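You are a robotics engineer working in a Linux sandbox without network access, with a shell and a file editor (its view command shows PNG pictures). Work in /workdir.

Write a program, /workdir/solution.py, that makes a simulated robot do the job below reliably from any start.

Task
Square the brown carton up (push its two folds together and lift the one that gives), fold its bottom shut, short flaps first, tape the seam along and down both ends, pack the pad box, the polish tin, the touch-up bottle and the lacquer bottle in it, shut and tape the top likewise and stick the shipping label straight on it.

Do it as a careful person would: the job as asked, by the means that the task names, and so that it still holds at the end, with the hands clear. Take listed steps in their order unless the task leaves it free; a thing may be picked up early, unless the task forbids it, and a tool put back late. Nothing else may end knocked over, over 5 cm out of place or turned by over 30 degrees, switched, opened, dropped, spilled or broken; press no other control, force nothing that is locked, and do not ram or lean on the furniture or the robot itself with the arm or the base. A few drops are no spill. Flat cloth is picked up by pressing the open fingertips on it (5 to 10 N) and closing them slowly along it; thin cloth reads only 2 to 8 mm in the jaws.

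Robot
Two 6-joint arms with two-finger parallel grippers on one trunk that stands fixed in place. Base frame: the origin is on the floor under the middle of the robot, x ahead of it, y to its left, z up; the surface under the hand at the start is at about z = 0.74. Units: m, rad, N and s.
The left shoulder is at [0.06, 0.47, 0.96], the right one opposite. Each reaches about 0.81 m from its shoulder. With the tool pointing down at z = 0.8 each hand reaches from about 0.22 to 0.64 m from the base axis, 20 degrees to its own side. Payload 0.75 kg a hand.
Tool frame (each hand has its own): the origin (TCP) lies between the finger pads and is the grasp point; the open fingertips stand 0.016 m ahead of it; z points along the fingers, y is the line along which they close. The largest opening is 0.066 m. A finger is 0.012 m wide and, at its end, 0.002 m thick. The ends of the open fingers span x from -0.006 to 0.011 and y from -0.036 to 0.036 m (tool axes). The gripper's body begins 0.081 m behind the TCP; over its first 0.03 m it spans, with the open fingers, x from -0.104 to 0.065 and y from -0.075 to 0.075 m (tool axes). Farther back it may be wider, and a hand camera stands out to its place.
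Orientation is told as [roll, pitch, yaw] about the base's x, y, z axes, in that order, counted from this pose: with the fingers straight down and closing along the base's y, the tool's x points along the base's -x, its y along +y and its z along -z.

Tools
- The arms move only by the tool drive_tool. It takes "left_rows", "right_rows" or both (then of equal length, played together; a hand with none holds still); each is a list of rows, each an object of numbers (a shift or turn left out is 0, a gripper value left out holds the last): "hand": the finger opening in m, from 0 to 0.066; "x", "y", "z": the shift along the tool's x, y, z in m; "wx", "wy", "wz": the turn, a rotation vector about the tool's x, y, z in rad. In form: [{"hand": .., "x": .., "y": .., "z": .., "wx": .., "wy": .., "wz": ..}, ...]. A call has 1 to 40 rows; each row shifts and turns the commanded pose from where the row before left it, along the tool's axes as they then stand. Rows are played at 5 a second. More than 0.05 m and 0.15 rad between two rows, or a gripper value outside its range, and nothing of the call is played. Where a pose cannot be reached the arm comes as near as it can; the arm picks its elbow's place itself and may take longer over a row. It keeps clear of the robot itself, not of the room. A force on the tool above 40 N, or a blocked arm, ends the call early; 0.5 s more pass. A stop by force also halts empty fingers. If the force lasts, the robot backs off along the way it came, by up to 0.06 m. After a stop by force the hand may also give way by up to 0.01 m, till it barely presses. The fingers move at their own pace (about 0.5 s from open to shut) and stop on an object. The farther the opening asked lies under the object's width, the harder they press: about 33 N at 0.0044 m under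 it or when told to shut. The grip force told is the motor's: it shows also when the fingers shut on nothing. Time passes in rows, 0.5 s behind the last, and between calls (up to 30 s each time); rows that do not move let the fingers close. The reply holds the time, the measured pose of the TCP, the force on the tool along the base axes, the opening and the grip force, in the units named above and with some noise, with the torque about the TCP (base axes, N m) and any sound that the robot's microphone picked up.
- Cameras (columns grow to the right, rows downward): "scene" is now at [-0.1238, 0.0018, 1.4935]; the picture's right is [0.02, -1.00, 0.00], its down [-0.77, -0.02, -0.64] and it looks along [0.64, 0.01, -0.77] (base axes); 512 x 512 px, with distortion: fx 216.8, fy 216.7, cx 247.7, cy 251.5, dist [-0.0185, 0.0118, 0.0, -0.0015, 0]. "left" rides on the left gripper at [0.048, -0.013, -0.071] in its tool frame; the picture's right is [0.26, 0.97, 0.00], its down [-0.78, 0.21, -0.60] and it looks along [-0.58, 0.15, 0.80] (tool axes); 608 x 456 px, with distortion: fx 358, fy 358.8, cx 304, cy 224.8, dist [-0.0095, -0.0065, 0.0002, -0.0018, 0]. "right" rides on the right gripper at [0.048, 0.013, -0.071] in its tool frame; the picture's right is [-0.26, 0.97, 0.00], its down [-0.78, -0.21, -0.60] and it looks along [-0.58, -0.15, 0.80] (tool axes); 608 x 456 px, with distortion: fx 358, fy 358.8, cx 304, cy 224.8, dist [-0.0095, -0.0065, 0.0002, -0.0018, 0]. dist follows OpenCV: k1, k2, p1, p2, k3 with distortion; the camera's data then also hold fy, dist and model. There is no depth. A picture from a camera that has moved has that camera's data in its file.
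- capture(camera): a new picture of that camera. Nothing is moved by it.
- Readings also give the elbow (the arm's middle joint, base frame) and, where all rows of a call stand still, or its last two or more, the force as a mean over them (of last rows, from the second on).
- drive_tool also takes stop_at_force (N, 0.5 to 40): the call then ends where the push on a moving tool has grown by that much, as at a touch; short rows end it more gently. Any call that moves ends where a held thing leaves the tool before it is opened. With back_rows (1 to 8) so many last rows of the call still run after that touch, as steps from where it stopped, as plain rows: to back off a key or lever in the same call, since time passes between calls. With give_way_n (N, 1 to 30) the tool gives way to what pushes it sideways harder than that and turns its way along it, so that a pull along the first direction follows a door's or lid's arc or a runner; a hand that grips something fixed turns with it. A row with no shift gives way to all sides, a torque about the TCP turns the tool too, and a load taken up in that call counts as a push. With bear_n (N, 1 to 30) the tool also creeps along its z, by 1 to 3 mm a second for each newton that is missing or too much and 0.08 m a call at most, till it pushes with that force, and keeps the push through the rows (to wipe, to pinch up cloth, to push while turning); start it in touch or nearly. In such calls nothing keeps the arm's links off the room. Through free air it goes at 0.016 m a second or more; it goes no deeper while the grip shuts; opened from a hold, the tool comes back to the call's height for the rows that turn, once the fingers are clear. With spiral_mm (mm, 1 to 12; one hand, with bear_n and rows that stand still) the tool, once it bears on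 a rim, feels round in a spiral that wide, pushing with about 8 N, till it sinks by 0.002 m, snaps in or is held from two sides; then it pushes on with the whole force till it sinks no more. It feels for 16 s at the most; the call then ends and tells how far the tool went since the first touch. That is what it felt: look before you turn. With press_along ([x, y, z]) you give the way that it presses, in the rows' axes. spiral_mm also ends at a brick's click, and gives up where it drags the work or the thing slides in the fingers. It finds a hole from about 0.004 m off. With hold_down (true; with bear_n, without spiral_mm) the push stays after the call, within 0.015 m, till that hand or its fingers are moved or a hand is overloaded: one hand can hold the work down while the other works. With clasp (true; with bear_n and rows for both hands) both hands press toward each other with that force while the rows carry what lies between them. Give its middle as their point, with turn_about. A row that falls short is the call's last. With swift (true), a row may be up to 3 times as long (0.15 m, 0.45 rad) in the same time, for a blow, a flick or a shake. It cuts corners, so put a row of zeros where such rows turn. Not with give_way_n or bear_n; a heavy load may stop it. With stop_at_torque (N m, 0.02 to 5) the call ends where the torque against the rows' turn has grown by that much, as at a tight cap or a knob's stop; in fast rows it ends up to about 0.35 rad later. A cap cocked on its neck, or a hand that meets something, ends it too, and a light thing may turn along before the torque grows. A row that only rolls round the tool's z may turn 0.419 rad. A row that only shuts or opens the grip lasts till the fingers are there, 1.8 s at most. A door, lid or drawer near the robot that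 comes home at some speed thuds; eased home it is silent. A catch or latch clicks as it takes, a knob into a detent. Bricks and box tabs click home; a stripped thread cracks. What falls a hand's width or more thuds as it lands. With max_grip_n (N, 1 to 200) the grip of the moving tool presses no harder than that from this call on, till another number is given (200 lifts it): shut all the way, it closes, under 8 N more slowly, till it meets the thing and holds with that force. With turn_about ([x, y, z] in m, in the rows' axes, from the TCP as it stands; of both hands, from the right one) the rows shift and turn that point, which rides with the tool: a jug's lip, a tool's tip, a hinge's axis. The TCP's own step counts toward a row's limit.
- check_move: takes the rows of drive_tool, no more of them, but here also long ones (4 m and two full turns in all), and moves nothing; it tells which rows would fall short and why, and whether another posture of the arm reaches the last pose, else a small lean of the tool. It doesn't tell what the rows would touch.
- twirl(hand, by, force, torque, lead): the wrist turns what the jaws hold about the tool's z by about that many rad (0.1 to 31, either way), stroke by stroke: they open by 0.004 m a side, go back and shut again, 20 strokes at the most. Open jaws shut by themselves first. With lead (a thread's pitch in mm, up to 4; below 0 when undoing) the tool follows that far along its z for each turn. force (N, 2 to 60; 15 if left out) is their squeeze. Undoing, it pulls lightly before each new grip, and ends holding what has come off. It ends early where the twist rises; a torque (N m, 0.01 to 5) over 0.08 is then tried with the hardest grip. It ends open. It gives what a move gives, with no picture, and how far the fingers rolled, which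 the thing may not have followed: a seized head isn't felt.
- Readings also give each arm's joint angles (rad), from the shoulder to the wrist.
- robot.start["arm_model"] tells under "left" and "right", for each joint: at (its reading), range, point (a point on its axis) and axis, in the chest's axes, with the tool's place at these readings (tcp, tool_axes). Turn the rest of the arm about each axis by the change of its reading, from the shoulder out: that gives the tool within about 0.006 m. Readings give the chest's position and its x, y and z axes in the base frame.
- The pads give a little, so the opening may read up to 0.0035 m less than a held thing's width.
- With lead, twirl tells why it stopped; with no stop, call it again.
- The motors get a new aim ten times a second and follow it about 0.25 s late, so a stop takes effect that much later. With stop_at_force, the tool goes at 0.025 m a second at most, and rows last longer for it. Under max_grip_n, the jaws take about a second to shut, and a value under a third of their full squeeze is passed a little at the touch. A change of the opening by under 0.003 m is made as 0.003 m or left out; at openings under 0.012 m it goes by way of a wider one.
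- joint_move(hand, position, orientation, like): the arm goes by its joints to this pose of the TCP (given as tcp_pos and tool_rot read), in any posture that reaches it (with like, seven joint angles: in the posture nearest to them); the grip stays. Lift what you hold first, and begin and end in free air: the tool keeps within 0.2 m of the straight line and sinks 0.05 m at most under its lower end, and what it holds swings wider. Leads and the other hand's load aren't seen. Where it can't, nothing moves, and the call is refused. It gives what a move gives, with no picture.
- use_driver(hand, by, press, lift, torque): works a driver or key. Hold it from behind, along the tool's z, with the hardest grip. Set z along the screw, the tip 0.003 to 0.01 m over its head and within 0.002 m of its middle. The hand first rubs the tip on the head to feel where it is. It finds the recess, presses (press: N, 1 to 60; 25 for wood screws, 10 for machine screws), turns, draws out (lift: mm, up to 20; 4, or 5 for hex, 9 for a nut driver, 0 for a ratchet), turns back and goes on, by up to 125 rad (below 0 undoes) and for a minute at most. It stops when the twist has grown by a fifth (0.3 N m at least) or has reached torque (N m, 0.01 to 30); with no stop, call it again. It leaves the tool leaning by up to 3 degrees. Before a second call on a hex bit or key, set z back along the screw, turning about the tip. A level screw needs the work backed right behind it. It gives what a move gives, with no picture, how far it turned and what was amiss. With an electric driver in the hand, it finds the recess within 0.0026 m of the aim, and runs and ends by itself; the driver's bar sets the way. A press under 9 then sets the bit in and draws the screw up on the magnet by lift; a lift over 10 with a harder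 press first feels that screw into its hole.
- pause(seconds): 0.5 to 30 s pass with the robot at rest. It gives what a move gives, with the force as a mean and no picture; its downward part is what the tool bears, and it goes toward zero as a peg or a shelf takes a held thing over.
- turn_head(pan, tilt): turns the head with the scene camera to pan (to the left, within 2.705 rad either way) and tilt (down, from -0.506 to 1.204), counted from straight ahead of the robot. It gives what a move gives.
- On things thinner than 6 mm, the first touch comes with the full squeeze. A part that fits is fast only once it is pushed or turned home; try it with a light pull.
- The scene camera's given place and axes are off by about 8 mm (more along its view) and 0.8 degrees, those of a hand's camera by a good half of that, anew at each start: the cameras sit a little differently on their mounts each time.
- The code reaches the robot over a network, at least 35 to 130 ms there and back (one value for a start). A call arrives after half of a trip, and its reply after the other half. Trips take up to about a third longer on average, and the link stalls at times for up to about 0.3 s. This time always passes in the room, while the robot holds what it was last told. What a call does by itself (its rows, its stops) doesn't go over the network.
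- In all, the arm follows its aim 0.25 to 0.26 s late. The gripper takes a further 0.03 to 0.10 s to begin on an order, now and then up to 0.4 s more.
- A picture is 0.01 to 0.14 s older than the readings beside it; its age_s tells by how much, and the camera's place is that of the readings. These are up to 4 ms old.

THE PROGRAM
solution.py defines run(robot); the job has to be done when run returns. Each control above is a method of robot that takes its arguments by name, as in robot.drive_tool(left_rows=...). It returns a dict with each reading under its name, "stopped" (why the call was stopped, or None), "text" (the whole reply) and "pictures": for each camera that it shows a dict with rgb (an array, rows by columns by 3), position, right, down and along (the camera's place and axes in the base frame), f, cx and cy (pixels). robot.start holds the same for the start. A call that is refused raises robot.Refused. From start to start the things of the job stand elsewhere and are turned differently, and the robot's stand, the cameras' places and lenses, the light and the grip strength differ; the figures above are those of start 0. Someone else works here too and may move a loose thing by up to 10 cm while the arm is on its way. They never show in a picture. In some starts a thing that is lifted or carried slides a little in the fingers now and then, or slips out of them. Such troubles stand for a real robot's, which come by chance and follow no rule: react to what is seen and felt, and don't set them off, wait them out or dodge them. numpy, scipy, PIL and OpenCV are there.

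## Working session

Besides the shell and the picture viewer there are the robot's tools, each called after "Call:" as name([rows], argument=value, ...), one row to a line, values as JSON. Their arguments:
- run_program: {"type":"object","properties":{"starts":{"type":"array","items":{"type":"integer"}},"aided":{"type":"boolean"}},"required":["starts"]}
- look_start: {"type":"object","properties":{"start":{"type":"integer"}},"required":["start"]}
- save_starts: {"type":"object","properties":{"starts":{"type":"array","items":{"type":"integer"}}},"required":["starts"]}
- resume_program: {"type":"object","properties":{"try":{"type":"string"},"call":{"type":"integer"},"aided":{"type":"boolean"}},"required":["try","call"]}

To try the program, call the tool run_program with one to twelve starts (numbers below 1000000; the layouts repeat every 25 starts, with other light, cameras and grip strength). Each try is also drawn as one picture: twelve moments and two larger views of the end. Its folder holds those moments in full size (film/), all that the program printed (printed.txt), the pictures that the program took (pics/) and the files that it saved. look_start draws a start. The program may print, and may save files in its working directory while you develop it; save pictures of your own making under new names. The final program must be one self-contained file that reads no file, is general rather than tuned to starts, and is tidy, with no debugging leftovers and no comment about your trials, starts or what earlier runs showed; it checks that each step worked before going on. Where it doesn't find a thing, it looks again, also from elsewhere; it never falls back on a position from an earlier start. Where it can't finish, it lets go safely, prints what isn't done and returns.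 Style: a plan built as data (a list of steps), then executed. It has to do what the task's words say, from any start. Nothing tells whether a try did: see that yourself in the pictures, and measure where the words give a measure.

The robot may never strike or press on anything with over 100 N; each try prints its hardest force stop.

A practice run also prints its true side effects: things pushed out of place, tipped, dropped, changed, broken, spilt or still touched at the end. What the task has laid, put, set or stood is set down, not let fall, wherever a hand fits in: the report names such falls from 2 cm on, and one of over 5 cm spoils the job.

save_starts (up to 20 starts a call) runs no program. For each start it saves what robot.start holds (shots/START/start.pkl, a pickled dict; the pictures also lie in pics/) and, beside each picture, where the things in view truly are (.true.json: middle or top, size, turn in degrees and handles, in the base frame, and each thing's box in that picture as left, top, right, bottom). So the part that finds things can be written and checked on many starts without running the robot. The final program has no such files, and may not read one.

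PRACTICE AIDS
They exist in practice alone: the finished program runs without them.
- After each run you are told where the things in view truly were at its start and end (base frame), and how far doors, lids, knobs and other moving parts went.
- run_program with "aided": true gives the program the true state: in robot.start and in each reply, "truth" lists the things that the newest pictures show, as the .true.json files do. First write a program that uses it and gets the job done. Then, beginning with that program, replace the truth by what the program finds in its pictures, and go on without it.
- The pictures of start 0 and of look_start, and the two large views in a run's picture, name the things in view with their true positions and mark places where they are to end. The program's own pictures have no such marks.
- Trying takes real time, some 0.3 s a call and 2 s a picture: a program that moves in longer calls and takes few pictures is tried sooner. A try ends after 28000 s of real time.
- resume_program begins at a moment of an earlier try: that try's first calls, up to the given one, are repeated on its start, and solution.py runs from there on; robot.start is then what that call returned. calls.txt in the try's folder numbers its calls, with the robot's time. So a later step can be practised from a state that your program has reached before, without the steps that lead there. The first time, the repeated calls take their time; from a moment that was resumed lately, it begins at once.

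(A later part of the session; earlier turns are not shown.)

```bash
cd /workdir && cat src/g_goods.py src/h_label.py
```

```text
# ---------------------------------------------------------------- the goods

SQUEEZE = 12
PARKING = [(-3, 0.5), (-16, 0.5), (-29, 0.5), (-42, 0.5), (-10, 0.38), (-36, 0.38)]     # from the right shoulder: azimuth, distance

# A good's place in the carton: along and across the seam, the floor's height there, and how the hand may hold it.
Berth = namedtuple('Berth', 'along across floor facing styles')


def hold_on(good, facing, lean, offset=0.0, roll=0, skew=0):
    """The tool in a good's frame: its bulky side toward `facing`, its pads `offset` along from the middle."""
    R = yawed(facing + skew) @ turn_about((1, 0, 0), roll) @ leaning(vec(1, 0, 0), lean)
    height = min(good.spans[0][2][1] - 0.009, 0.054 - 0.012 * sin(lean) ** 2)
    return Frame(heading(facing) * offset + UP * height - R @ vec(TIP_MIDDLE, 0, TIP - 0.007), R)


def hold_styles(good, frame):
    """The leans and slants that a good may be taken with, the plainest first."""
    leans = 10, 20, 30, 40, 48, 54
    if not frame.is_upright:
        styles = itertools.product([way * lean for lean in range(40, 141, 10) for way in (1, -1)], (0,), (0, -8, 8), (0,))
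    elif is_round(good):
        styles = itertools.product((*leans, 60, -40, -50), (0,), (0, -8, 8), (0,))
    else:
        styles = itertools.product((0, *leans, -40), (0, -0.015, -0.025), (0, -8, 8, -16, 16), (0, -10, 10, -20, 20))
    plainest = vec(0 if frame.is_upright else 90, 0, 0, 0)
    return sorted(styles, key=lambda style: np.abs(np.abs(style) - plainest) @ (0.5, 800, 2.5, 2))


def descent(arm, way, height, slant=0.0):
    """Ways that come down to this one, leaning away from the shoulder where the reach needs it.

    With a slant they come from behind the fingers, so that the hand's camera has the goal in view.
    """
    wanted, sideways = min(0.2, arm.most_leeway(way) - 0.005), np.cross(way.p - SHOULDER[arm.side], UP)
    ways, lean, back = [way], 0, UP - slant * way.R[:, 2] * (1, 1, 0)
    for rise in height * np.linspace(0, 1, 6 + int(height / 0.015))[1:] ** 1.3:
        while arm.most_leeway(high := Way(way.p + back * rise, turn_about(sideways, lean) @ way.R)) < wanted and lean < 40:
            lean += 2
        ways.insert(0, high)
    return ways


def opening_for(good):
    return min(WIDE, np.ptp(good.spans[0][1]) + 0.026)


def ease_of(job, side, good, tool):
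    """How well an arm can come down to a tool pose, by its leeway and its gap to other things; or None."""
    arm = job.body.arms[side]
    if arm.most_leeway(tool) < 0.035:
        return None
    track, least = arm.best_track(descent(arm, Way(*tool), 0.06, 1))
    if least < 0.03:
        return None
    gap = min(job.body.room(side, q, opening_for(good), [good.name])[1:-1].min() for q in track[::-4])
    q = track[-1]
    balls = arm.balls(q, opening_for(good))
    over_table = balls[:, 2] - balls[:, 3] - TABLE
    if gap < 0.002 or abs(q[4]) < STRAIGHT or over_table[[0, 4]].min() < 0.002 or over_table[8:].min() < 0.005:
        return None
    return 3 * min(least, 0.2) + 15 * min(gap, 0.03) - 0.08 * abs(q[5]) - 0.05 * abs(q[3])


def easiest(job, side, good, options):
    """Of these frames and holds for a good, the pair that an arm manages best; or None."""
    rated = [(ease, option) for option in options if (ease := ease_of(job, side, good, option[0] * option[1]))]
    return max(rated, key=lambda pair: pair[0])[1] if rated else None


def hold_for(job, side, good, frame, style):
    option = easiest(job, side, good, [(frame, hold_on(good, facing, *style))
                                       for facing in range(0, 360, 5 if is_round(good) else 180)])
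    return option and option[1]


def plan_carry(job, side, good, goals):
    """A hold that an arm can take a good with, and the first of the lists of goals that it can then set it on; or None."""
    frame = job.places[good.name]
    for style in hold_styles(good, frame):
        hold = hold_for(job, side, good, frame, style)
        for frames in goals if hold else ():
            option = easiest(job, side, good, [(goal, hold) for goal in frames])
            if option:
                return good, side, hold, option[0]
    return None


def parking_goals(job, good, rest):
    """The free places beside the right arm. The pad box, or a fallen bottle's foot, is to point away from the shoulder."""
    taken = [job.places[other.name].p for other in GOODS if other is not good or job.places[good.name].is_upright]
    turns = range(140, 221, 20) if rest is TOPPLED else range(0, 360, 15) if is_round(good) else (0, -20, 20, 180, 160, 200)
    spots = [level(*(SHOULDER['right'] + heading(azimuth) * distance)[:2], TABLE, azimuth) for azimuth, distance in PARKING]
    return [[spot * level(0, 0, 0, angle) * rest for angle in turns]
            for spot in spots if all(norm(point - spot.p) > 0.085 for point in taken)]


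def relay_goals(job, good, rest):
    """Places on the flat carton from where the right arm can take a good on."""
    def suits(frame):
        leans = (50, -50) if rest is TOPPLED else (30,)
        return (is_round(good) and rest is BASE) or any(hold_for(job, 'right', good, frame, (lean,)) for lean in leans)

    if job.opened > 2 or job.is_on_carton(job.places[good.name].p):
        return []
    spots = [job.carton * level(x, y, FLAT_HEIGHT, 0) for x, y in ((0.02, -0.12), (0.07, -0.15), (-0.03, -0.1))]
    return [list(filter(suits, (spot * level(0, 0, 0, angle) * rest for angle in range(0, 360, 15)))) for spot in spots]


def plan_shove(job, good):
    """An arm, and the ways on which its shut fingers can push a good toward a shoulder; or None."""
    body, middle = job.body, job.footing(good, job.places[good.name].at(*good.spot)).p + UP * 0.011
    others, shut = body.blocks((good.name, 'backdrop'))[1:], hand_balls(0)
    for length, target, swerve, side, lean in itertools.product((0.07, 0.045), SIDES[::-1], (0, -25, 25, -50, 50), SIDES, range(10, 55, 4)):
        push = heading(azimuth_of(SHOULDER[target] - middle) + swerve)
        way = fingertips_at(middle, leaning(heading(azimuth_of(middle - SHOULDER[side])), lean), opening=0.0)
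        while gaps_to_blocks(np.c_[Frame(way.p, way.R).place(shut[:, :3]), shut[:, 3]], body.things[good.name]).min() < 0.005:
            way = way._replace(p=way.p - push * 0.004)
        ways = [way._replace(p=way.p + push * gone) for gone in np.linspace(0, length, 12)]
        if (gaps_to_blocks(np.r_[middle + push * length, 0.03][None], others).min() > 0 and body.arms[side].best_track(ways)[1] > 0.03
                and all(ease_of(job, side, good, Frame(end.p, end.R)) for end in (ways[0], ways[-1]))):
            return good, side, ways
    return None


def pick_good(job, good, side, hold):
    body, arm, (length, width, height) = job.body, job.body.arms[side], np.ptp(good.spans[0], axis=1)
    ways = descent(arm, Way(*(job.places[good.name] * hold)), 0.06, 1)
    body.travel({side: [ways[0]._replace(opening=WIDE)] + ways[1:]})
    ways = descent(arm, Way(*(confirm(job, good, side) * hold)), 0.06, 1)
    body.follow({side: [way._replace(opening=opening_for(good)) for way in ways[:4]]})
    body.settle(side)
    body.follow({side: ways[4:]})
    body.grip(side, 0.0, max_grip_n=SQUEEZE)
    body.wait(0.5)
    job.sure.discard(good.name)
    require(-0.007 < body.opening(side) - width < 0.012, f'the fingers missed the {good.name}')
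    del body.things[good.name]
    job.held[side] = good, hold
    arm.load, arm.opening = Load(np.array([[*hold.local(UP * height / 2), norm((length, height)) / 2]])), width
    body.follow({side: descent(arm, ways[-1], 0.05)[-2::-1]})


def set_good(job, side, frame, height, slant=1):
    """Sets down what a hand holds, from that height, and goes back up."""
    body, arm, (good, hold) = job.body, job.body.arms[side], job.held[side]
    ways = descent(arm, raised(Way(*(frame * hold)), 0.002), height)
    body.travel({side: ways}, step=0.025)
    middle = len(ways) // 3
    body.follow({side: ways[1:middle]})
    body.settle(side)
    require(body.opening(side) > 0.012, f'the {good.name} has slipped out')
    body.follow({side: ways[middle:]})
    arm.load = EMPTY
    body.grip(side, min(WIDE, body.opening(side) + 0.014), max_grip_n=200)
    del job.held[side]
    job.note(good, frame)
    body.follow({side: descent(arm, ways[-1], height, slant)[-2::-1]})


def make_room_for(job, side):
    if abs(job.body.arms[OTHER[side]].way.p[1]) < 0.35:
        job.body.rest(OTHER[side])


def carry(job, good, side, hold, goal):
    make_room_for(job, side)
    pick_good(job, good, side, hold)
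    set_good(job, side, goal, 0.06)
    job.body.grip(side, WIDE)
    confirm(job, good, side)


def shove(job, good, side, ways):
    body, arm = job.body, job.body.arms[side]
    down = descent(arm, ways[0], 0.06, 1)
    make_room_for(job, side)
    body.travel({side: [down[0]._replace(opening=WIDE)] + down[1:] + ways})
    confirm(job, good, side)
    body.grip(side, 0.0)
    job.sure.discard(good.name)
    body.follow({side: down[1:] + ways[1:] + descent(arm, ways[-3], 0.06)[::-1]})
    body.grip(side, WIDE)
    job.note(good, job.places[good.name].moved(ways[-2].p - ways[0].p))
    find(job, good)


def move_toward_parking(job, goods):
    """Moves one of these goods on.

    What the right arm cannot reach, the left one hands on by way of the flat carton. A fallen bottle that cannot be
    stood up as it lies is first laid handier, and what neither hand can take is shoved nearer.
    """
    carries = (plan_carry(job, side, good, goals(job, good, rest))
               for rest in (BASE, TOPPLED) for side, goals in (('right', parking_goals), ('left', relay_goals))
               for good in goods if rest is BASE or not job.places[good.name].is_upright)
    for action, plans in ((carry, carries), (shove, (plan_shove(job, good) for good in goods))):
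        if plan := next(filter(None, plans), None):
            action(job, *plan)
            return
    raise Failure(f'the {goods[0].name} is out of reach')


def is_parked(job, good):
    frame = job.places[good.name]
    return good.name in job.sure and frame.is_upright and frame.p[1] < SHOULDER['right'][1] + 0.01


def set_goods_aside(job):
    """Clears the middle of the table."""
    for good in GOODS:
        if good.name not in job.sure:
            find(job, good)
    for _ in range(3 * len(GOODS)):
        if waiting := [good for good in GOODS if not is_parked(job, good)]:
            move_toward_parking(job, sorted(waiting, key=lambda good: norm(job.places[good.name].p - SHOULDER['right'])))


def are_goods_aside(job):
    return all(is_parked(job, good) for good in GOODS)


def pack(job, good, berth):
    """Stands a good on the carton's floor, clear of where the flaps will swing."""
    def best_hold():
        return next(filter(None, (hold_for(job, 'right', good, job.places[good.name], style) for style in berth.styles)), None)

    def distance(other):
        return norm(job.places[other.name].p - job.places[good.name].p)

    body = job.body
    find(job, good)
    for _ in range(3):
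        if not best_hold():
            move_toward_parking(job, sorted((g for g in GOODS if g.name in body.things and distance(g) < 0.1), key=distance))
    hold = best_hold()
    require(hold, f'the {good.name} is out of reach')
    look(job)
    body.rest('left')
    box = job.carton
    goal = box * level(berth.along, berth.across, TABLE + berth.floor - box.p[2], berth.facing - azimuth_of(-hold.R[:, 0]))
    pick_good(job, good, 'right', hold)
    body.travel({'right': descent(body.arms['right'], Way(*(goal * hold)), 0.197)}, step=0.025)
    confirm_carton(job)
    set_good(job, 'right', goal, 0.195, slant=0)
    del body.things[good.name]


def is_packed(job, good):
    """Looks where the good was set down; failing that, on the table and then all over the carton's floor."""
    def is_inside(frame):
        return (np.abs(floor.local(frame.p)[:2]) < (LENGTH / 2, WIDTH / 2)).all()

    floor, last = job.carton * level(0, 0, TABLE + 0.006 - job.carton.p[2], 0), job.places[good.name]
    if is_inside(last) and measure(good, [job.eyes.peer('right', last.at(*good.spot), -UP, 0.3)], last, 0.02):
        return True
    found = locate(job, good)
    if found and not is_inside(found):
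        return False
    job.body.things.pop(good.name, None)
    for slant in (0, 0.25, -0.25):
        views = [job.eyes.peer('right', floor.p, floor.R[:, 1] * slant - UP, 0.3)]
        for along in (-0.06, 0, 0.06):
            near = floor * level(along, 0, 0, 0)
            if (measure(good, views, near, 0.055, good.turns)
                    or (good in BOTTLES and measure(good, views, near * TOPPLED, 0.055, range(0, 360, 12)))):
                return True
    return False


# ---------------------------------------------------------------- the label

PINCH = 0.017 - LABEL_LENGTH / 2        # where along the label the fingertips hold it
LABEL_SPOT = level(0, -0.02, CARD, 180)  # its place on the lid: along the seam, and over the tape's edge


def pinch_pose(label, skew):
    """The left fingers over and under the label's near end, pitched down."""
    def pose(_, ahead, height, pitch, opening):
        axes = label.R @ yawed(skew)
        R = axes_from(axes[:, 0] * cos(pitch) - UP * sin(pitch), -axes[:, 1])
        return fingertips_at(label.at(PINCH + ahead, 0, height), R, opening=opening)
    return pose


def peeling_keys(pitch):
    return ([(-0.05, 0.03, pitch, 0.03), (-0.03, 0, pitch, 0.03)], [(-0.03, 0, pitch, 0.03), (0, 0, pitch, 0.03)],
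            [(0, 0, pitch, 0), (-0.002, 0.02, pitch, 0), (0.01, 0.06, pitch, 0), (0, 0.13, pitch, 0)])


def plan_pinch(job, label):
    """The flattest pitch and the least skew with which the left hand gets at the label."""
    for pitch, skew in sorted(itertools.product((25, 32, 39, 46), (0, -12, 12, -24, 24)), key=lambda o: o[0] + abs(o[1])):
        ways = ways_through('left', pinch_pose(label, skew), sum(peeling_keys(pitch), []))
        track, least = job.body.arms['left'].best_track(ways)
        if least > 0.08 and all(job.body.room('left', q, 0.03, [LABEL.name]).min() > 0.008 for q in track[::6]):
            return pitch, skew
    raise Failure('the label is out of reach')


def peel_label(job):
    """Takes the label off its feeder."""
    body, label = job.body, find(job, LABEL)
    pitch, skew = job.pinch = plan_pinch(job, label)
    pose, (near, pinch, peel) = pinch_pose(label, skew), peeling_keys(pitch)
    body.approach(['left'], pose, near, pinch, peel)
    body.sweep(['left'], pose, near)
    body.settle('left')
    body.sweep(['left'], pose, pinch, step=0.005)
    body.grip('left', 0.0)
    body.wait(0.5)
    hold = label.inverse * body.tool('left')
    job.held['left'] = LABEL, hold
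    body.arms['left'].load = Load(np.array([[*hold.local(ZERO), 0.055]]))
    body.sweep(['left'], pose, peel, step=0.004)


def measure_label(job):
    """How the label in the left hand is shifted and turned from where it was meant to be."""
    meant, pinch = job.body.tool('left') * job.held['left'][1].inverse, Frame(vec(PINCH, 0, 0), np.eye(3))

    def model(values):
        drooping = pinch * Frame(ZERO, turn_about((0, 1, 0), values[3])) * pinch.inverse
        return placed(meant * drooping * level(*values[:2], 0, values[2]), label_shape()), [view.frame for view in views]

    for direction in ((0.3, 0.6, -1), (0.6, 0.3, -1), (0, 0.8, -1)):
        views = [job.eyes.peer('right', meant.p, vec(*direction), 0.27), job.eyes.snap('scene')]
        result = fit(views, model, (0, 0, 0, 12), (0.004, 0.004, 8, 10), (0.02, 0.012, 0.006, 0.003, 0.002))
        if result.support > 0.4:
            return level(*result.values[:2], 0, result.values[2])
    forget_held(job, 'left')
    raise Failure('the label has not come along')


def smoothing_pose(spot):
    """The right hand's fingertips on the label where it lies."""
    def pose(_, along, height, push):
        return fingertips_at(spot.at(along, 0, height), leaning(-spot.R[:, 0], 30), TIP_FRONT, 0.04, -UP * push)
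    return pose


def lay_label(job):
    """Lays the label on the lid, far end first; the right hand holds that down while the left lets go, then smooths it."""
    body, spot, pitch, skew = job.body, job.carton * LABEL_SPOT, job.pinch[0] + 10, job.pinch[1]
    near = [(0.018, 0.1, pitch, 0), (0.018, 0.06, pitch, 0)]
    lay = [near[-1], (0.018, 0.048, pitch, 0), (0.009, 0.035, pitch, 0), (0.004, 0.02, pitch, 0), (0.001, 0.008, pitch, 0)]
    leave = [(0.001, 0.008, pitch, 0.008), (-0.03, 0.012, pitch, 0.008), (-0.06, 0.05, pitch, 0.008)]
    hold = [(0.035, 0.05, 0), (0.035, 0.012, 0), (0.035, 0, 0), (0.035, 0, 8)]
    approach_carton(job, pinch_pose(spot, skew), near, lay, leave, sides=['left'])
    pinch, smooth = pinch_pose(spot * measure_label(job).inverse, skew), smoothing_pose(spot)
    body.sweep(['left'], pinch, near)
    body.settle('left')
    body.sweep(['left'], pinch, lay, step=0.004)
    body.arms['left'].load = EMPTY
    body.approach(['right'], smooth, hold)
    body.sweep(['right'], smooth, hold, step=0.005)
    body.grip('left', 0.008)
    del job.held['left']
    body.sweep(['left'], pinch, leave, step=0.004)
    body.rest('left')
    presses = hold[-1:]
    for before, along in itertools.pairwise(np.linspace(0.035, -0.04, 6)):
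        presses += [(before, 0, 0), (before, 0.012, 0), (along, 0.012, 0), (along, 0, 0), (along, 0, 10), (along, 0, 10)]
    body.sweep(['right'], smooth, presses + [(-0.04, 0, 0), (-0.04, 0.05, 0)])


def stick_label(job):
    if 'left' not in job.held:
        slide_box(job, LABEL_SITE, 0.015, 8)
        job.body.rest('right')
        peel_label(job)
    lay_label(job)


def is_labelled(job):
    look(job)
    if 'left' in job.held:
        return False
    spot = job.carton * LABEL_SPOT
    sightings = (measure(LABEL._replace(shape=label_shape()), watch(job, spot.p), spot, 0.03, range(-30, 31, 5)) for _ in range(2))
    return any(found and abs(wrap(found.yaw - spot.yaw)) < 8 for found in sightings)


def put_label_back(job):
    pose, (near, pinch, peel) = pinch_pose(job.places[LABEL.name], job.pinch[1]), peeling_keys(job.pinch[0])
    job.body.approach(['left'], pose, peel[::-1], near[::-1])
    job.body.sweep(['left'], pose, peel[::-1], step=0.004)
    forget_held(job, 'left')
    job.body.sweep(['left'], pose, pinch[::-1] + near[:1])
```

```bash
cd /workdir && cat src/c_see.py; cat src/*.py | awk 'length>120' | wc -l; cat src/*.py | awk '{print length}' | sort -n | tail -3; python -m pyflakes --version; python -m pycodestyle --version
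```

```text
# ---------------------------------------------------------------- pictures

def ramp(values, low, high):
    return np.clip((values - low) / (high - low), 0, 1)


def camera_frame(picture):
    u, _, v = np.linalg.svd(np.c_[picture['right'], picture['down'], picture['along']])
    return Frame(vec(*picture['position']), u @ v)


def nudged(frame, change):
    """A frame turned by the first three numbers and shifted by the last three, in its own axes."""
    return frame * Frame(change[3:], turn(change[:3]))


HUES = {'card': (33, 7, 0.33), 'amber': (30, 10, 0.55), 'red': (359, 12, 0.55), 'yellow': (46, 6, 0.62),
        'teal': (196, 10, 0.42)}                    # hue, its tolerance, saturation


class View:
    """One picture, with the camera's true place and the parts of it that the robot hides."""

    def __init__(self, eyes, camera, picture):
        body = eyes.body
        self.camera = camera
        self.focus, self.centre = vec(picture['f'], picture['fy']), vec(picture['cx'], picture['cy'])
        self.distortion = vec(*picture['dist'])
        self.given = camera_frame(picture)
        self.joints = {side: arm.read_joints(body.reply) for side, arm in body.arms.items()}
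        self.openings = {side: body.opening(side) for side in SIDES}
        if camera in SIDES:
            self.mount = eyes.mounts[camera]
            self.joints[camera] = AS_DRAWN[camera].joints_near(self.given * self.mount.inverse, self.joints[camera])
        self.read_colours(picture['rgb'])
        self.align(eyes.errors)

    def posture_with(self, side, errors):
        return Linkage(side, errors[6:]).posture(self.joints[side])

    def frame_with(self, errors):
        """The camera's place, given its mount's six errors and, on a hand, the arm's nine."""
        if self.camera not in SIDES:
            return nudged(self.given, errors)
        return nudged(self.posture_with(self.camera, errors).tool * self.mount, errors[:6])

    def align(self, errors):
        self.frame = self.frame_with(errors[self.camera])
        self.maps = {}
        columns, rows = np.meshgrid(*(np.arange(1.5, count, 4) for count in self.size))
        pixels = np.c_[columns.ravel(), rows.ravel()]
        deck = FIXTURES[1]
        hidden = (np.abs(deck.frame.local(self.on_level(pixels, DECK))) <= deck.half + 0.002)[:, :2].all(1)
        rays = self.rays(pixels)
        for side in SIDES:
            on_hand = hand_balls(self.openings[side])
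            balls = arm_balls(self.posture_with(side, errors[side]), on_hand)
            if side == self.camera:
                balls = np.delete(balls, slice(8, len(on_hand)), axis=0)
            middles = self.frame.local(balls[:, :3])
            touch = np.sqrt(np.maximum((middles ** 2).sum(1) - (1.1 * balls[:, 3]) ** 2, 1e-6))
            hidden |= (rays @ middles.T > touch).any(1)
        self.hidden = cv2.resize(hidden.reshape(rows.shape).astype(np.uint8), self.size) > 0

    def project(self, points, frame=None):
        local = (frame or self.frame).local(points)
        flat = np.clip(local[..., :2] / np.maximum(local[..., 2:], 1e-3), -30, 30)
        x, y = flat[..., 0], flat[..., 1]
        k1, k2, p1, p2, _ = self.distortion
        r = np.minimum(x * x + y * y, 2.5)
        gain = 1 + k1 * r + k2 * r * r
        return np.stack([x * gain + 2 * p1 * x * y + p2 * (r + 2 * x * x),
                         y * gain + 2 * p2 * x * y + p1 * (r + 2 * y * y)], -1) * self.focus + self.centre

    def rays(self, pixels):
        """Unit vectors in the camera's axes."""
        lens = np.c_[np.r_[np.diag(self.focus), [(0, 0)]], np.r_[self.centre, 1]]
        flat = cv2.undistortPoints(np.reshape(pixels, (-1, 1, 2)).astype(float), lens, self.distortion)[:, 0]
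        rays = np.c_[flat, np.ones(len(flat))]
        return rays / np.linalg.norm(rays, axis=1, keepdims=True)

    def on_level(self, pixels, z):
        rays = self.rays(pixels) @ self.frame.R.T
        return self.frame.p + rays * (z - self.frame.p[2]) / np.minimum(rays[:, 2:], -1e-3)

    def scale(self, point):
        """Pixels to a metre at a point."""
        return self.focus[0] / max(self.frame.local(point)[2], 0.1)

    def read_colours(self, rgb):
        """Takes out the colour cast, going by the many grey things in view."""
        rgb = cv2.GaussianBlur(rgb.astype(np.float32), (0, 0), 0.6)
        self.glare = ramp(rgb[..., :2].min(2), 235, 253)
        some = rgb[::4, ::4].reshape(-1, 3)
        grey = some[(some.min(1) > 0.76 * some.max(1)) & (some.min(1) > 25) & (some.max(1) < 245)]
        rgb /= np.median(grey / grey.mean(1, keepdims=True), axis=0).astype(np.float32)
        self.hue, saturation, self.value = cv2.split(cv2.cvtColor(rgb, cv2.COLOR_RGB2HSV))
        self.saturation = saturation * self.value / (self.value + 10)
        self.size = self.hue.shape[::-1]

    def likeness(self, colour):
        """For each pixel, how like that colour it is; not a number where the robot is in the way."""
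        if colour not in self.maps:
            if colour in HUES:
                hue, tolerance, saturation = HUES[colour]
                like = ramp(self.saturation, 0.15 * saturation, saturation)
                like *= ramp(-np.abs(wrap(self.hue - hue)), -2 * tolerance, -tolerance)
                if colour == 'yellow':      # it is bright enough to be washed out
                    like = np.maximum(like, self.glare)
            elif colour == 'dark':
                like = -np.log(self.value * (1 + 2 * ramp(self.saturation, 0.15, 0.65)) + 15)
            else:
                like = 1.5 * np.log(self.value * (1 - self.saturation) + 60)
                if colour == 'paper':
                    like = cv2.morphologyEx(like, cv2.MORPH_CLOSE, np.ones((5, 5) if self.camera in SIDES else (3, 3)))
            self.maps[colour] = np.where(self.hidden, np.nan, like).astype(np.float32)
        return self.maps[colour]

    def sample(self, colours, pixels):
        """Each row of `pixels` read in the likeness of its own colour."""
        values = np.empty(pixels.shape[:2], np.float32)
        for colour in set(colours):
            rows = colours == colour
            values[rows] = cv2.remap(self.likeness(colour), pixels[rows].astype(np.float32), None, cv2.INTER_LINEAR,
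                                     borderValue=math.nan)
        return values


# A shape is a list of convex parts. The nearer ones cover the farther, and flat ones lie on top of all others.
Part = namedtuple('Part', 'colour corners is_flat', defaults=(False,))
Fit = namedtuple('Fit', 'values support seen doubt')


def cuboid(colour, xs, ys, zs):
    return Part(colour, np.array(list(itertools.product(xs, ys, zs)), float), len(zs) == 1)


def drum(colour, rings, x=0.0, y=0.0):
    """An upright round part, by the heights and radii of its rings."""
    corners = [(x + r * cos(a), y + r * sin(a), z) for z, r in rings for a in range(0, 360, 15)]
    return Part(colour, np.array(corners), len(rings) == 1)


def placed(frame, shape):
    return [part._replace(corners=frame.place(part.corners)) for part in shape]


def corners_of(shape):
    return np.concatenate([part.corners for part in shape])


class Outline:
    """Points on the edges that a shape shows to a camera, each of them between two of its corners."""

    def __init__(self, view, shape, frame, spacing):
        corners = corners_of(shape)
        pixels, depths = view.project(corners, frame), frame.local(corners)[:, 2]
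        hulls, samples, starts = [], [np.zeros((0, 6))], np.cumsum([0] + [len(part.corners) for part in shape])
        order = sorted(range(len(shape)), key=lambda n: (shape[n].is_flat, -norm(shape[n].corners.mean(0) - frame.p)))
        for layer, number in enumerate(order):
            own = np.arange(starts[number], starts[number + 1])
            first = own[cv2.convexHull(pixels[own].astype(np.float32), returnPoints=False)[:, 0]]
            second = np.roll(first, -1)
            runs = pixels[second] - pixels[first]
            lengths = np.linalg.norm(runs, axis=1) + 1e-6
            if depths[own].min() > 0.015:
                normals, ends = runs[:, ::-1] * (1, -1) / lengths[:, None], np.cumsum(lengths)
                marks = np.arange(spacing / 2, ends[-1], spacing)
                edge = np.searchsorted(ends, marks)
                samples.append(np.c_[first[edge], second[edge], 1 - (ends[edge] - marks) / lengths[edge],
                                     normals[edge], np.full(len(edge), layer)])
                hulls.append((layer, normals, (normals * pixels[first]).sum(1)))
        samples, colours = np.concatenate(samples), np.array([shape[number].colour for number in order] + [''])
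        self.ends, self.shares = samples[:, :2].astype(int), samples[:, 2:3]
        self.normals, layers = samples[:, 3:5], samples[:, 5].astype(int)
        self.colours = colours[layers]
        outside, beside = view.project(self.points(corners), frame) + self.normals, np.full(len(layers), -1)
        for layer, normals, reaches in hulls:
            beside[(outside @ normals.T < reaches).all(1)] = layer
        self.keep((beside < layers) & (colours[beside] != self.colours) & (np.abs(outside - view.centre) < view.size).all(1))

    def keep(self, chosen):
        self.ends, self.shares = self.ends[chosen], self.shares[chosen]
        self.normals, self.colours = self.normals[chosen], self.colours[chosen]

    def points(self, corners):
        return corners[self.ends[:, 0]] * (1 - self.shares) + corners[self.ends[:, 1]] * self.shares

    def match(self, view, pixels, radius):
        """Seeks the picture's edge across each point, keeps the points that have one and returns how many were in sight."""
        steps = np.arange(-math.ceil(radius) - 3, math.ceil(radius) + 3.1, 0.5)
        profiles = view.sample(self.colours, pixels[:, None] + steps[:, None] * self.normals[:, None])
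        taps = np.arange(-2.5, 2.6, 0.5)
        taps *= np.exp(-taps ** 2 / 2)
        falls = np.lib.stride_tricks.sliding_window_view(profiles, len(taps), axis=1) @ (-2 * taps / np.abs(taps).sum())
        steps, middle = steps[5:-5], falls[:, 1:-1]
        in_sight = np.isfinite(falls[:, len(steps) // 2])
        peaks = (middle >= falls[:, :-2]) & (middle > falls[:, 2:]) & (middle > 0.12)
        merits = np.where(peaks, np.minimum(middle, 0.6) * (1 - 0.5 * np.abs(steps[1:-1]) / (radius + 1)), 0)
        best, rows = merits.argmax(1) + 1, np.arange(len(falls))
        before, at, after = (falls[rows, best + i] for i in (-1, 0, 1))
        found = in_sight & (merits.max(1, initial=0) > 0)
        offsets = steps[best] + 0.25 * (after - before) / np.maximum(2 * at - before - after, 1e-6)
        self.targets = ((pixels * self.normals).sum(1) + offsets)[found]
        self.keep(found)
        return in_sight.sum()

    def errors(self, view, corners, frame):
        return (view.project(self.points(corners), frame) * self.normals).sum(1) - self.targets


def fit(views, model, guess, spread, radii, start=None):
    """The numbers for which `model`, giving a shape and the cameras' places, agrees best with the views.

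    They are taken to lie about `spread` from `guess`; edges are sought within each of the `radii` in turn.
    """
    guess, spread = vec(*guess), vec(*spread)
    values = guess if start is None else start
    for radius in radii:
        shape, frames = model(values)
        corners, matches, seen = corners_of(shape), [], 0
        for number, (view, frame) in enumerate(zip(views, frames)):
            outline = Outline(view, shape, frame, 5 if view.camera in SIDES else 2.5)
            reach = max(radius * view.scale(corners.mean(0)), 2)
            seen += outline.match(view, view.project(outline.points(corners), frame), reach)
            matches.append((number, outline, max(reach / 5, 0.7)))

        def misfit(trial):
            trial_shape, trial_frames = model(trial)
            trial_corners = corners_of(trial_shape)
            errors = np.concatenate([outline.errors(views[number], trial_corners, trial_frames[number]) / tolerance
                                     for number, outline, tolerance in matches])
            return np.r_[np.sign(errors) * np.sqrt(np.log1p(errors ** 2)), 2 * (trial - guess) / spread]

        result = least_squares(misfit, values, x_scale=spread, max_nfev=6, ftol=1e-3)
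        values = result.x
    agreeing = (np.abs(result.fun[:-len(guess)]) < 1.3).sum()
    return Fit(values, agreeing / max(seen, 1), seen, 2 * np.sqrt(np.diag(np.linalg.inv(result.jac.T @ result.jac))))


def seek(views, shape, around, radius, step, turns=(0,)):
    """The place near `around`, turned by one of `turns`, where a shape's outline stands out best; with its score."""
    marks = np.arange(-(radius // step), radius // step + 1) * step
    shifts = np.array([(x, y, 0) for x in marks for y in marks])
    size = np.ptp(corners_of(shape), axis=0).max()
    best = -math.inf, around
    for angle in turns:
        frame = around.moved(ZERO, angle)
        parts, total, seen, wanted = placed(frame, shape), np.zeros(len(shifts)), 0, 1
        for view in views:
            scale = view.scale(frame.p)
            outline = Outline(view, parts, view.frame, max(size * scale / 20, 1.5))
            pixels = view.project(outline.points(corners_of(parts))[:, None] + shifts)
            across = outline.normals[:, None] * max(0.8 * step * scale, 1.2)
            contrast = view.sample(outline.colours, pixels - across) - view.sample(outline.colours, pixels + across)
            total += np.nansum(np.tanh(contrast / 0.25), axis=0)
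            seen, wanted = seen + np.isfinite(contrast).sum(0), max(wanted, len(contrast))
        scores = total / (0.5 * wanted + 0.75 * seen)
        if scores.max() > best[0]:
            best = scores.max(), frame.moved(shifts[scores.argmax()])
    return best


def blobs(view, colour, size, z):
    """Where, on a level, the view shows patches of this colour and size; the plainest first."""
    like = view.likeness(colour)
    like = np.where(np.isnan(like), np.nanmedian(like), like)
    width = 0.3 * size * view.scale(view.on_level(view.centre, z)[0])
    patches = cv2.GaussianBlur(like, (0, 0), width) - cv2.GaussianBlur(like, (0, 0), 2.5 * width)
    rows, columns = np.nonzero((patches == cv2.dilate(patches, np.ones((5, 5)))) & (patches > 0.02))
    order = np.argsort(-patches[rows, columns])
    return view.on_level(np.c_[columns, rows][order], z) if len(order) else np.zeros((0, 3))


class Eyes:
    """The three cameras, and where to hold the hands so that theirs see a thing."""

    def __init__(self, body):
        self.body = body
        self.errors = {'scene': np.zeros(6), 'left': np.zeros(15), 'right': np.zeros(15)}
        self.mounts = {side: arm.read_tool(body.reply).inverse * camera_frame(body.reply['pictures'][side])
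                       for side, arm in body.arms.items()}

    def snap(self, camera):
        if not self.body.at_rest:
            self.body.wait(0.6)
        return View(self, camera, self.body.robot.capture(camera=camera)['pictures'][camera])

    def calibrate(self, views, shape, frame):
        """Finds the errors of the joints and the cameras' mounts from views of a known shape near `frame`."""
        def errors_in(values):
            return {'scene': values[3:9], 'left': values[9:24], 'right': values[24:]}

        def model(values):
            errors = errors_in(values)
            return (placed(frame * level(*values[:2], 0, values[2]), shape),
                    [view.frame_with(errors[view.camera]) for view in views])

        values = np.r_[ZERO, self.errors['scene'], self.errors['left'], self.errors['right']]
        on_hand = [0.008] * 3 + [0.005] * 3 + [0.03, 0.01, 0.02, 0.08, 0.08, 0.08] + [0.008, 0.008, 0.004]
        spread = [0.015, 0.015, 3] + [0.012] * 3 + [0.008] * 3 + on_hand * 2
        for radii in ((0.09, 0.06, 0.045, 0.03), (0.045, 0.03, 0.015, 0.007), (0.015, 0.007, 0.003, 0.002)):
            result = fit(views, model, values * 0, spread, radii, start=values)
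            values = result.values
            for view in views:
                view.align(errors_in(values))
        self.errors = errors_in(values)
        for side, arm in self.body.arms.items():
            arm.errors = self.errors[side][6:]
        return frame * level(*values[:2], 0, values[2]), result.support

    def stance(self, side, target, direction, distance):
        """Joint angles from which the camera sees `target` past the fingertips, with a chance roll; or None."""
        body, mount = self.body, self.mounts[side]
        sight = Frame(mount.p, axes_from(mount.R[:, 2] + 0.4 * UP, mount.R[:, 0]))
        tool = Frame(target - unit(direction) * distance, axes_from(direction, body.random.normal(size=3))) * sight.inverse
        track, least = body.arms[side].best_track([tool])
        if least < 0.12:
            return None
        q, = track
        return q if q[2] > 0.8 and abs(q[3]) < 1.7 and abs(q[4]) > 0.2 and body.room(side, q, WIDE).min() > 0.035 else None

    def go(self, stances):
        arms = self.body.arms
        self.body.travel({side: [Way(*arms[side].posture(q).tool, WIDE if arms[side].load is EMPTY else None)]
                          for side, q in stances.items()})

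    def near_stance(self, side, target, direction, distance):
        """A stance that looks about that way, and is not far to go to."""
        arm, found = self.body.arms[side], []
        for spread in np.linspace(0.01, 0.5, 1200):
            q = self.stance(side, target, unit(direction) + self.body.random.normal(0, spread, 3),
                            distance * (1 + self.body.random.uniform(0, 1.5 * spread)))
            if q is not None:
                found.append((np.abs(q - arm.q).max() + abs(q[5]) + 8 * spread, q))
            if len(found) == 12:
                break
        require(found, f'the {side} camera cannot be brought to bear')
        return min(found, key=lambda option: option[0])[1]

    def peer(self, side, target, direction, distance):
        self.go({side: self.near_stance(side, target, direction, distance)})
        return self.snap(side)

    def circle(self, side, target, count):
        """Pictures of one place from postures that differ as much as they can."""
        random = self.body.random
        options = [q for _ in range(2500) if (q := self.stance(
            side, target, heading(random.uniform(0, 360)) * random.uniform(0, 1) - UP, random.uniform(0.26, 0.38)))
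            is not None and q[4] > 0 and abs(q[5]) < 2.4]
        require(len(options) > count, f'the {side} camera cannot be brought to bear')
        options, chosen = np.array(options), [self.body.arms[side].q]
        for _ in range(count):
            apart = np.linalg.norm((options[:, None] - chosen) * (2, 2, 2, 1, 1.5, 0.6), axis=2).min(1)
            chosen.append(options[apart.argmax()])
        views, q, chosen = [], chosen[0], chosen[1:]
        while chosen:
            q = chosen.pop(int(np.abs(np.array(chosen) - q).max(1).argmin()))
            self.go({side: q})
            views.append(self.snap(side))
        return views


53
134
135
140
python3.13: No module named pyflakes
python3.13: No module named pycodestyle
```

```bash
cd /workdir && cp -r src src_089pre && cat > /tmp/wrap.py <<'E'
# breaks lines over 120 columns inside brackets, at the shallowest sensible place, with visual indentation
import glob,ast,re,io,tokenize
W=120
def breaks(lines,i):
    src=''.join(l+'\n' for l in lines); st=[]; out=[]; prev=None
    for t in tokenize.generate_tokens(io.StringIO(src).readline):
        if t.start[0]>i+1: break
        if t.start[0]==i+1 and st and prev and prev.end[0]==i+1 and t.type not in(tokenize.COMMENT,tokenize.NL) and t.start[1]>prev.end[1]:
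            rank={'for':0,'if':.2,'else':.2,'or':.3,'and':.4,'+':1.2,'-':1.3}.get(t.string,1 if prev.string==',' else None)
            if rank is not None: out.append((len(st)*2+rank,t.start[1],st[-1]))
        if t.type==tokenize.OP and t.string in'([{': st.append(t.end[1])
        if t.type==tokenize.OP and t.string in')]}': st.pop()
        prev=t
    return out
for f in sorted(glob.glob('src/*.py')):
    old=open(f).read(); lines=old.split('\n'); i=0
    while i<len(lines):
        l=lines[i]
        if len(l)>W:
            c=[(r,-p,p,ind) for r,p,ind in breaks(lines,i) if p<=W+1 and ind+len(l)-p<=W] if '#' not in l else []
            if c:
                _,_,p,ind=min(c); lines[i:i+1]=[l[:p].rstrip(),' '*ind+l[p:]]; print(f[4],i+1); print(lines[i]); print(lines[i+1])
            else: print('MANUAL',f,i+1,l)
        i+=1
    new='\n'.join(lines); assert ast.dump(ast.parse(new))==ast.dump(ast.parse(old)); open(f,'w').write(new)
E
python /tmp/wrap.py
```

```text
MANUAL src/b_drive.py 281         """Gives an arm its aim anew where that is lost, or where the arm is free and its rows' errors may have added up."""
b 294
            count = max(10 * max(rows_between(u, v, step) for u, v in zip(tools, tools[1:])),
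                        np.abs(b - a).max() / 0.15)
b 316
        if len(goals) == 2 and self.go_together(tracks := {s: self.track_to(s, ways, step)
                                                           for s, ways in goals.items()}):
c 180
        self.keep((beside < layers) & (colours[beside] != self.colours) & (np.abs(outside
                                                                                  - view.centre) < view.size).all(1))
MANUAL src/c_see.py 191         """Seeks the picture's edge across each point, keeps the points that have one and returns how many were in sight."""
c 317
        tool = Frame(target - unit(direction) * distance,
                     axes_from(direction, body.random.normal(size=3))) * sight.inverse
c 323
        return q if q[2] > 0.8 and abs(q[3]) < 1.7 and abs(q[4]) > 0.2 and body.room(side, q,
                                                                                     WIDE).min() > 0.035 else None
c 29
    return placed(Frame(middle - vec(HEIGHT / 2, 0, 0), np.array([[0, 0, -1], [-1, 0, 0], [0, 1, 0]])),
                  carton_shape(opened))
c 59
    return Thing(name, shape, colour, UP * 0.6 * height, (length + width) / 2, TABLE,
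                 range(0, 180, 10 if length > width else 180),
c 76
PAD_BOX = upright('pad box', [cuboid('yellow', (-0.035, 0.035), (-0.021, 0.021), (0, 0.028))], 'yellow', 0.07, 0.042,
                  0.028)
c 116
        self.body.things['backdrop'] = [block(Frame(vec(x, 0, TABLE), turn_about((0, 1, 0), 22)), (0, 0.3), (-1, 1),
                                              (0, 0.3))]
c 147
    passable = {thing.name, 'backdrop', 'unknown'} | ({'carton'} if job.opened == 2 and thing.name in job.places
                                                      else set())
c 151
        options = tried(BASE, itertools.product(np.arange(0.23, 0.8, 0.06), np.arange(-0.93, 0.76, 0.06)), 0.032,
                        thing.turns)
c 205
        eyes.go({side: eyes.near_stance(side, vec(x, -y * INWARD[side], TABLE), vec(x - 0.05, 0.3 * INWARD[side], -1),
                                        0.45)
c 274
        result = fit(views, lambda v: (placed(near * level(*v[:2], 0, v[2]), shape_for(*v[3:])),
                                       [view.frame for view in views]),
c 296
    result = fit(views,
                 lambda v: (placed(job.carton * level(*v[:2], 0, v[2]), job.shape), [view.frame for view in views]),
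d 128
    body.sweep(SIDES, pose, [(32, 0, 0, 1), (20, 0, 0, 0.3), (9, 0.001, 0, 0), (9, 0.02, 0.008, 0), (9, 0.02, 0.06, 0)],
               step=0.007)
d 145
    body.sweep(['left'], pose, [(91, 0.014, 0.003, 0), (91, 0.02, 0.03, 0), (91, 0.05, 0.075, 0), (91, 0.12, 0.1, 0)],
               step=0.015)
d 149
    body.sweep(['right'], pose,
               [(135, 0, 0, 1), (105, 0, 0, 0.6), (92, 0, 0.002, 0), (85, 0.008, 0.02, 0), (85, 0.03, 0.06, 0)],
e 16
                                       (TABLE - job.carton.p[2],
                                        max(CARD, *(FLAP * cos(angle) for angle in job.flaps))))]
e 42
        return fingertips_at((on_end + on_side) / 2 - inward * gap, leaning(inward, leans[side]), TIP_BACK,
                             norm(on_side - on_end))
MANUAL src/e_box.py 48     """The lean nearest to the usual one with which an arm goes through these keys with a bent wrist, clear of the deck."""
MANUAL src/e_box.py 91     """From beside the carton till it hangs between the hands; `place` is the point between them, its yaw and their roll."""
e 108
        return placed(axis * Frame(ZERO, turn_about((1, 0, 0), back)) * Frame(vec(0, across, up),
                                                                              turn_about((1, 0, 0), angle)), shape)
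MANUAL src/e_box.py 156     """A hand that stands `across` the flap grips it with its outer finger's pad; one that does not fits into the carton."""
e 168
        R = leaning(-out, np.interp(angle, (-50, 0, 25), (8, 20, 45)) if face > 0
                    else np.interp(angle, (-75, -45), (25, 38)))
e 192
        return angle, *(np.interp(angle, (-77, -48, 0), values)
                        for values in ((0.038, 0.048, 0.055), (0, 0, 0.006), (5.5, 3, 1)))
e 246
    bend = [key for key in ((-35, 0.045, 0, 2), (0, 0.043, 0, 5), (30, 0.045, 0, 7), (90, 0.045, 0, 7))
            if key[0] > near[2][0]]
f 49
        gun = Frame(self.box.at(along, self.aside, CARD + height) - self.stray * norm(force),
                    np.c_[x, y, np.cross(x, y)])
f 59
        self.stray = np.clip(off - arm.force * (off @ arm.force) / push ** 2, -0.012,
                             0.012) / push if push > 3 else ZERO
MANUAL src/f_tape.py 68         Where no tape is heard to come off, it looks whether the gun has swung in the fingers, and goes over that stretch
f 98
GUN_ONTO_LID = [(-0.117, 0.018, 92, 0, 1), (-0.076, 0.018, 92, 1, 0), (-0.076, 0.012, 92, 0, -7),
                (-0.076, 0.012, 92, 0, -14)]
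f 101
GUN_ALONG = [(along, 0.012, np.interp(along, (-0.069, 0, 0.085), (88, 64, 39)), 0,
              np.interp(along, (-0.04, 0.085), (-14, -9)))
MANUAL src/g_goods.py 4 PARKING = [(-3, 0.5), (-16, 0.5), (-29, 0.5), (-42, 0.5), (-10, 0.38), (-36, 0.38)]     # from the right shoulder: azimuth, distance
g 21
        styles = itertools.product([way * lean for lean in range(40, 141, 10) for way in (1, -1)], (0,), (0, -8, 8),
                                   (0,))
g 39
        while arm.most_leeway(high := Way(way.p + back * rise,
                                          turn_about(sideways, lean) @ way.R)) < wanted and lean < 40:
MANUAL src/g_goods.py 80     """A hold that an arm can take a good with, and the first of the lists of goals that it can then set it on; or None."""
MANUAL src/g_goods.py 92     """The free places beside the right arm. The pad box, or a fallen bottle's foot, is to point away from the shoulder."""
g 94
    turns = range(140, 221, 20) if rest is TOPPLED else range(0, 360, 15) if is_round(good) else (0, -20, 20, 180, 160,
                                                                                                  200)
g 96
    spots = [level(*(SHOULDER['right'] + heading(azimuth) * distance)[:2], TABLE, azimuth)
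             for azimuth, distance in PARKING]
g 118
    for length, target, swerve, side, lean in itertools.product((0.07, 0.045), SIDES[::-1], (0, -25, 25, -50, 50),
                                                                SIDES, range(10, 55, 4)):
g 122
        while gaps_to_blocks(np.c_[Frame(way.p, way.R).place(shut[:, :3]), shut[:, 3]],
                             body.things[good.name]).min() < 0.005:
g 126
        if (gaps_to_blocks(np.r_[middle + push * length, 0.03][None], others).min() > 0
            and body.arms[side].best_track(ways)[1] > 0.03
g 223
            move_toward_parking(job,
                                sorted(waiting, key=lambda good: norm(job.places[good.name].p - SHOULDER['right'])))
g 234
        return next(filter(None, (hold_for(job, 'right', good, job.places[good.name], style)
                                  for style in berth.styles)), None)
g 244
            move_toward_parking(job,
                                sorted((g for g in GOODS if g.name in body.things and distance(g) < 0.1), key=distance))
g 251
    goal = box * level(berth.along, berth.across, TABLE + berth.floor - box.p[2],
                       berth.facing - azimuth_of(-hold.R[:, 0]))
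h 23
    for pitch, skew in sorted(itertools.product((25, 32, 39, 46), (0, -12, 12, -24, 24)),
                              key=lambda o: o[0] + abs(o[1])):
h 55
        return placed(meant * drooping * level(*values[:2], 0, values[2]), label_shape()), [view.frame
                                                                                            for view in views]
MANUAL src/h_label.py 75     """Lays the label on the lid, far end first; the right hand holds that down while the left lets go, then smooths it."""
h 78
    lay = [near[-1], (0.018, 0.048, pitch, 0), (0.009, 0.035, pitch, 0), (0.004, 0.02, pitch, 0),
           (0.001, 0.008, pitch, 0)]
h 96
        presses += [(before, 0, 0), (before, 0.012, 0), (along, 0.012, 0), (along, 0, 0), (along, 0, 10),
                    (along, 0, 10)]
h 114
    sightings = (measure(LABEL._replace(shape=label_shape()), watch(job, spot.p), spot, 0.03, range(-30, 31, 5))
                 for _ in range(2))
```

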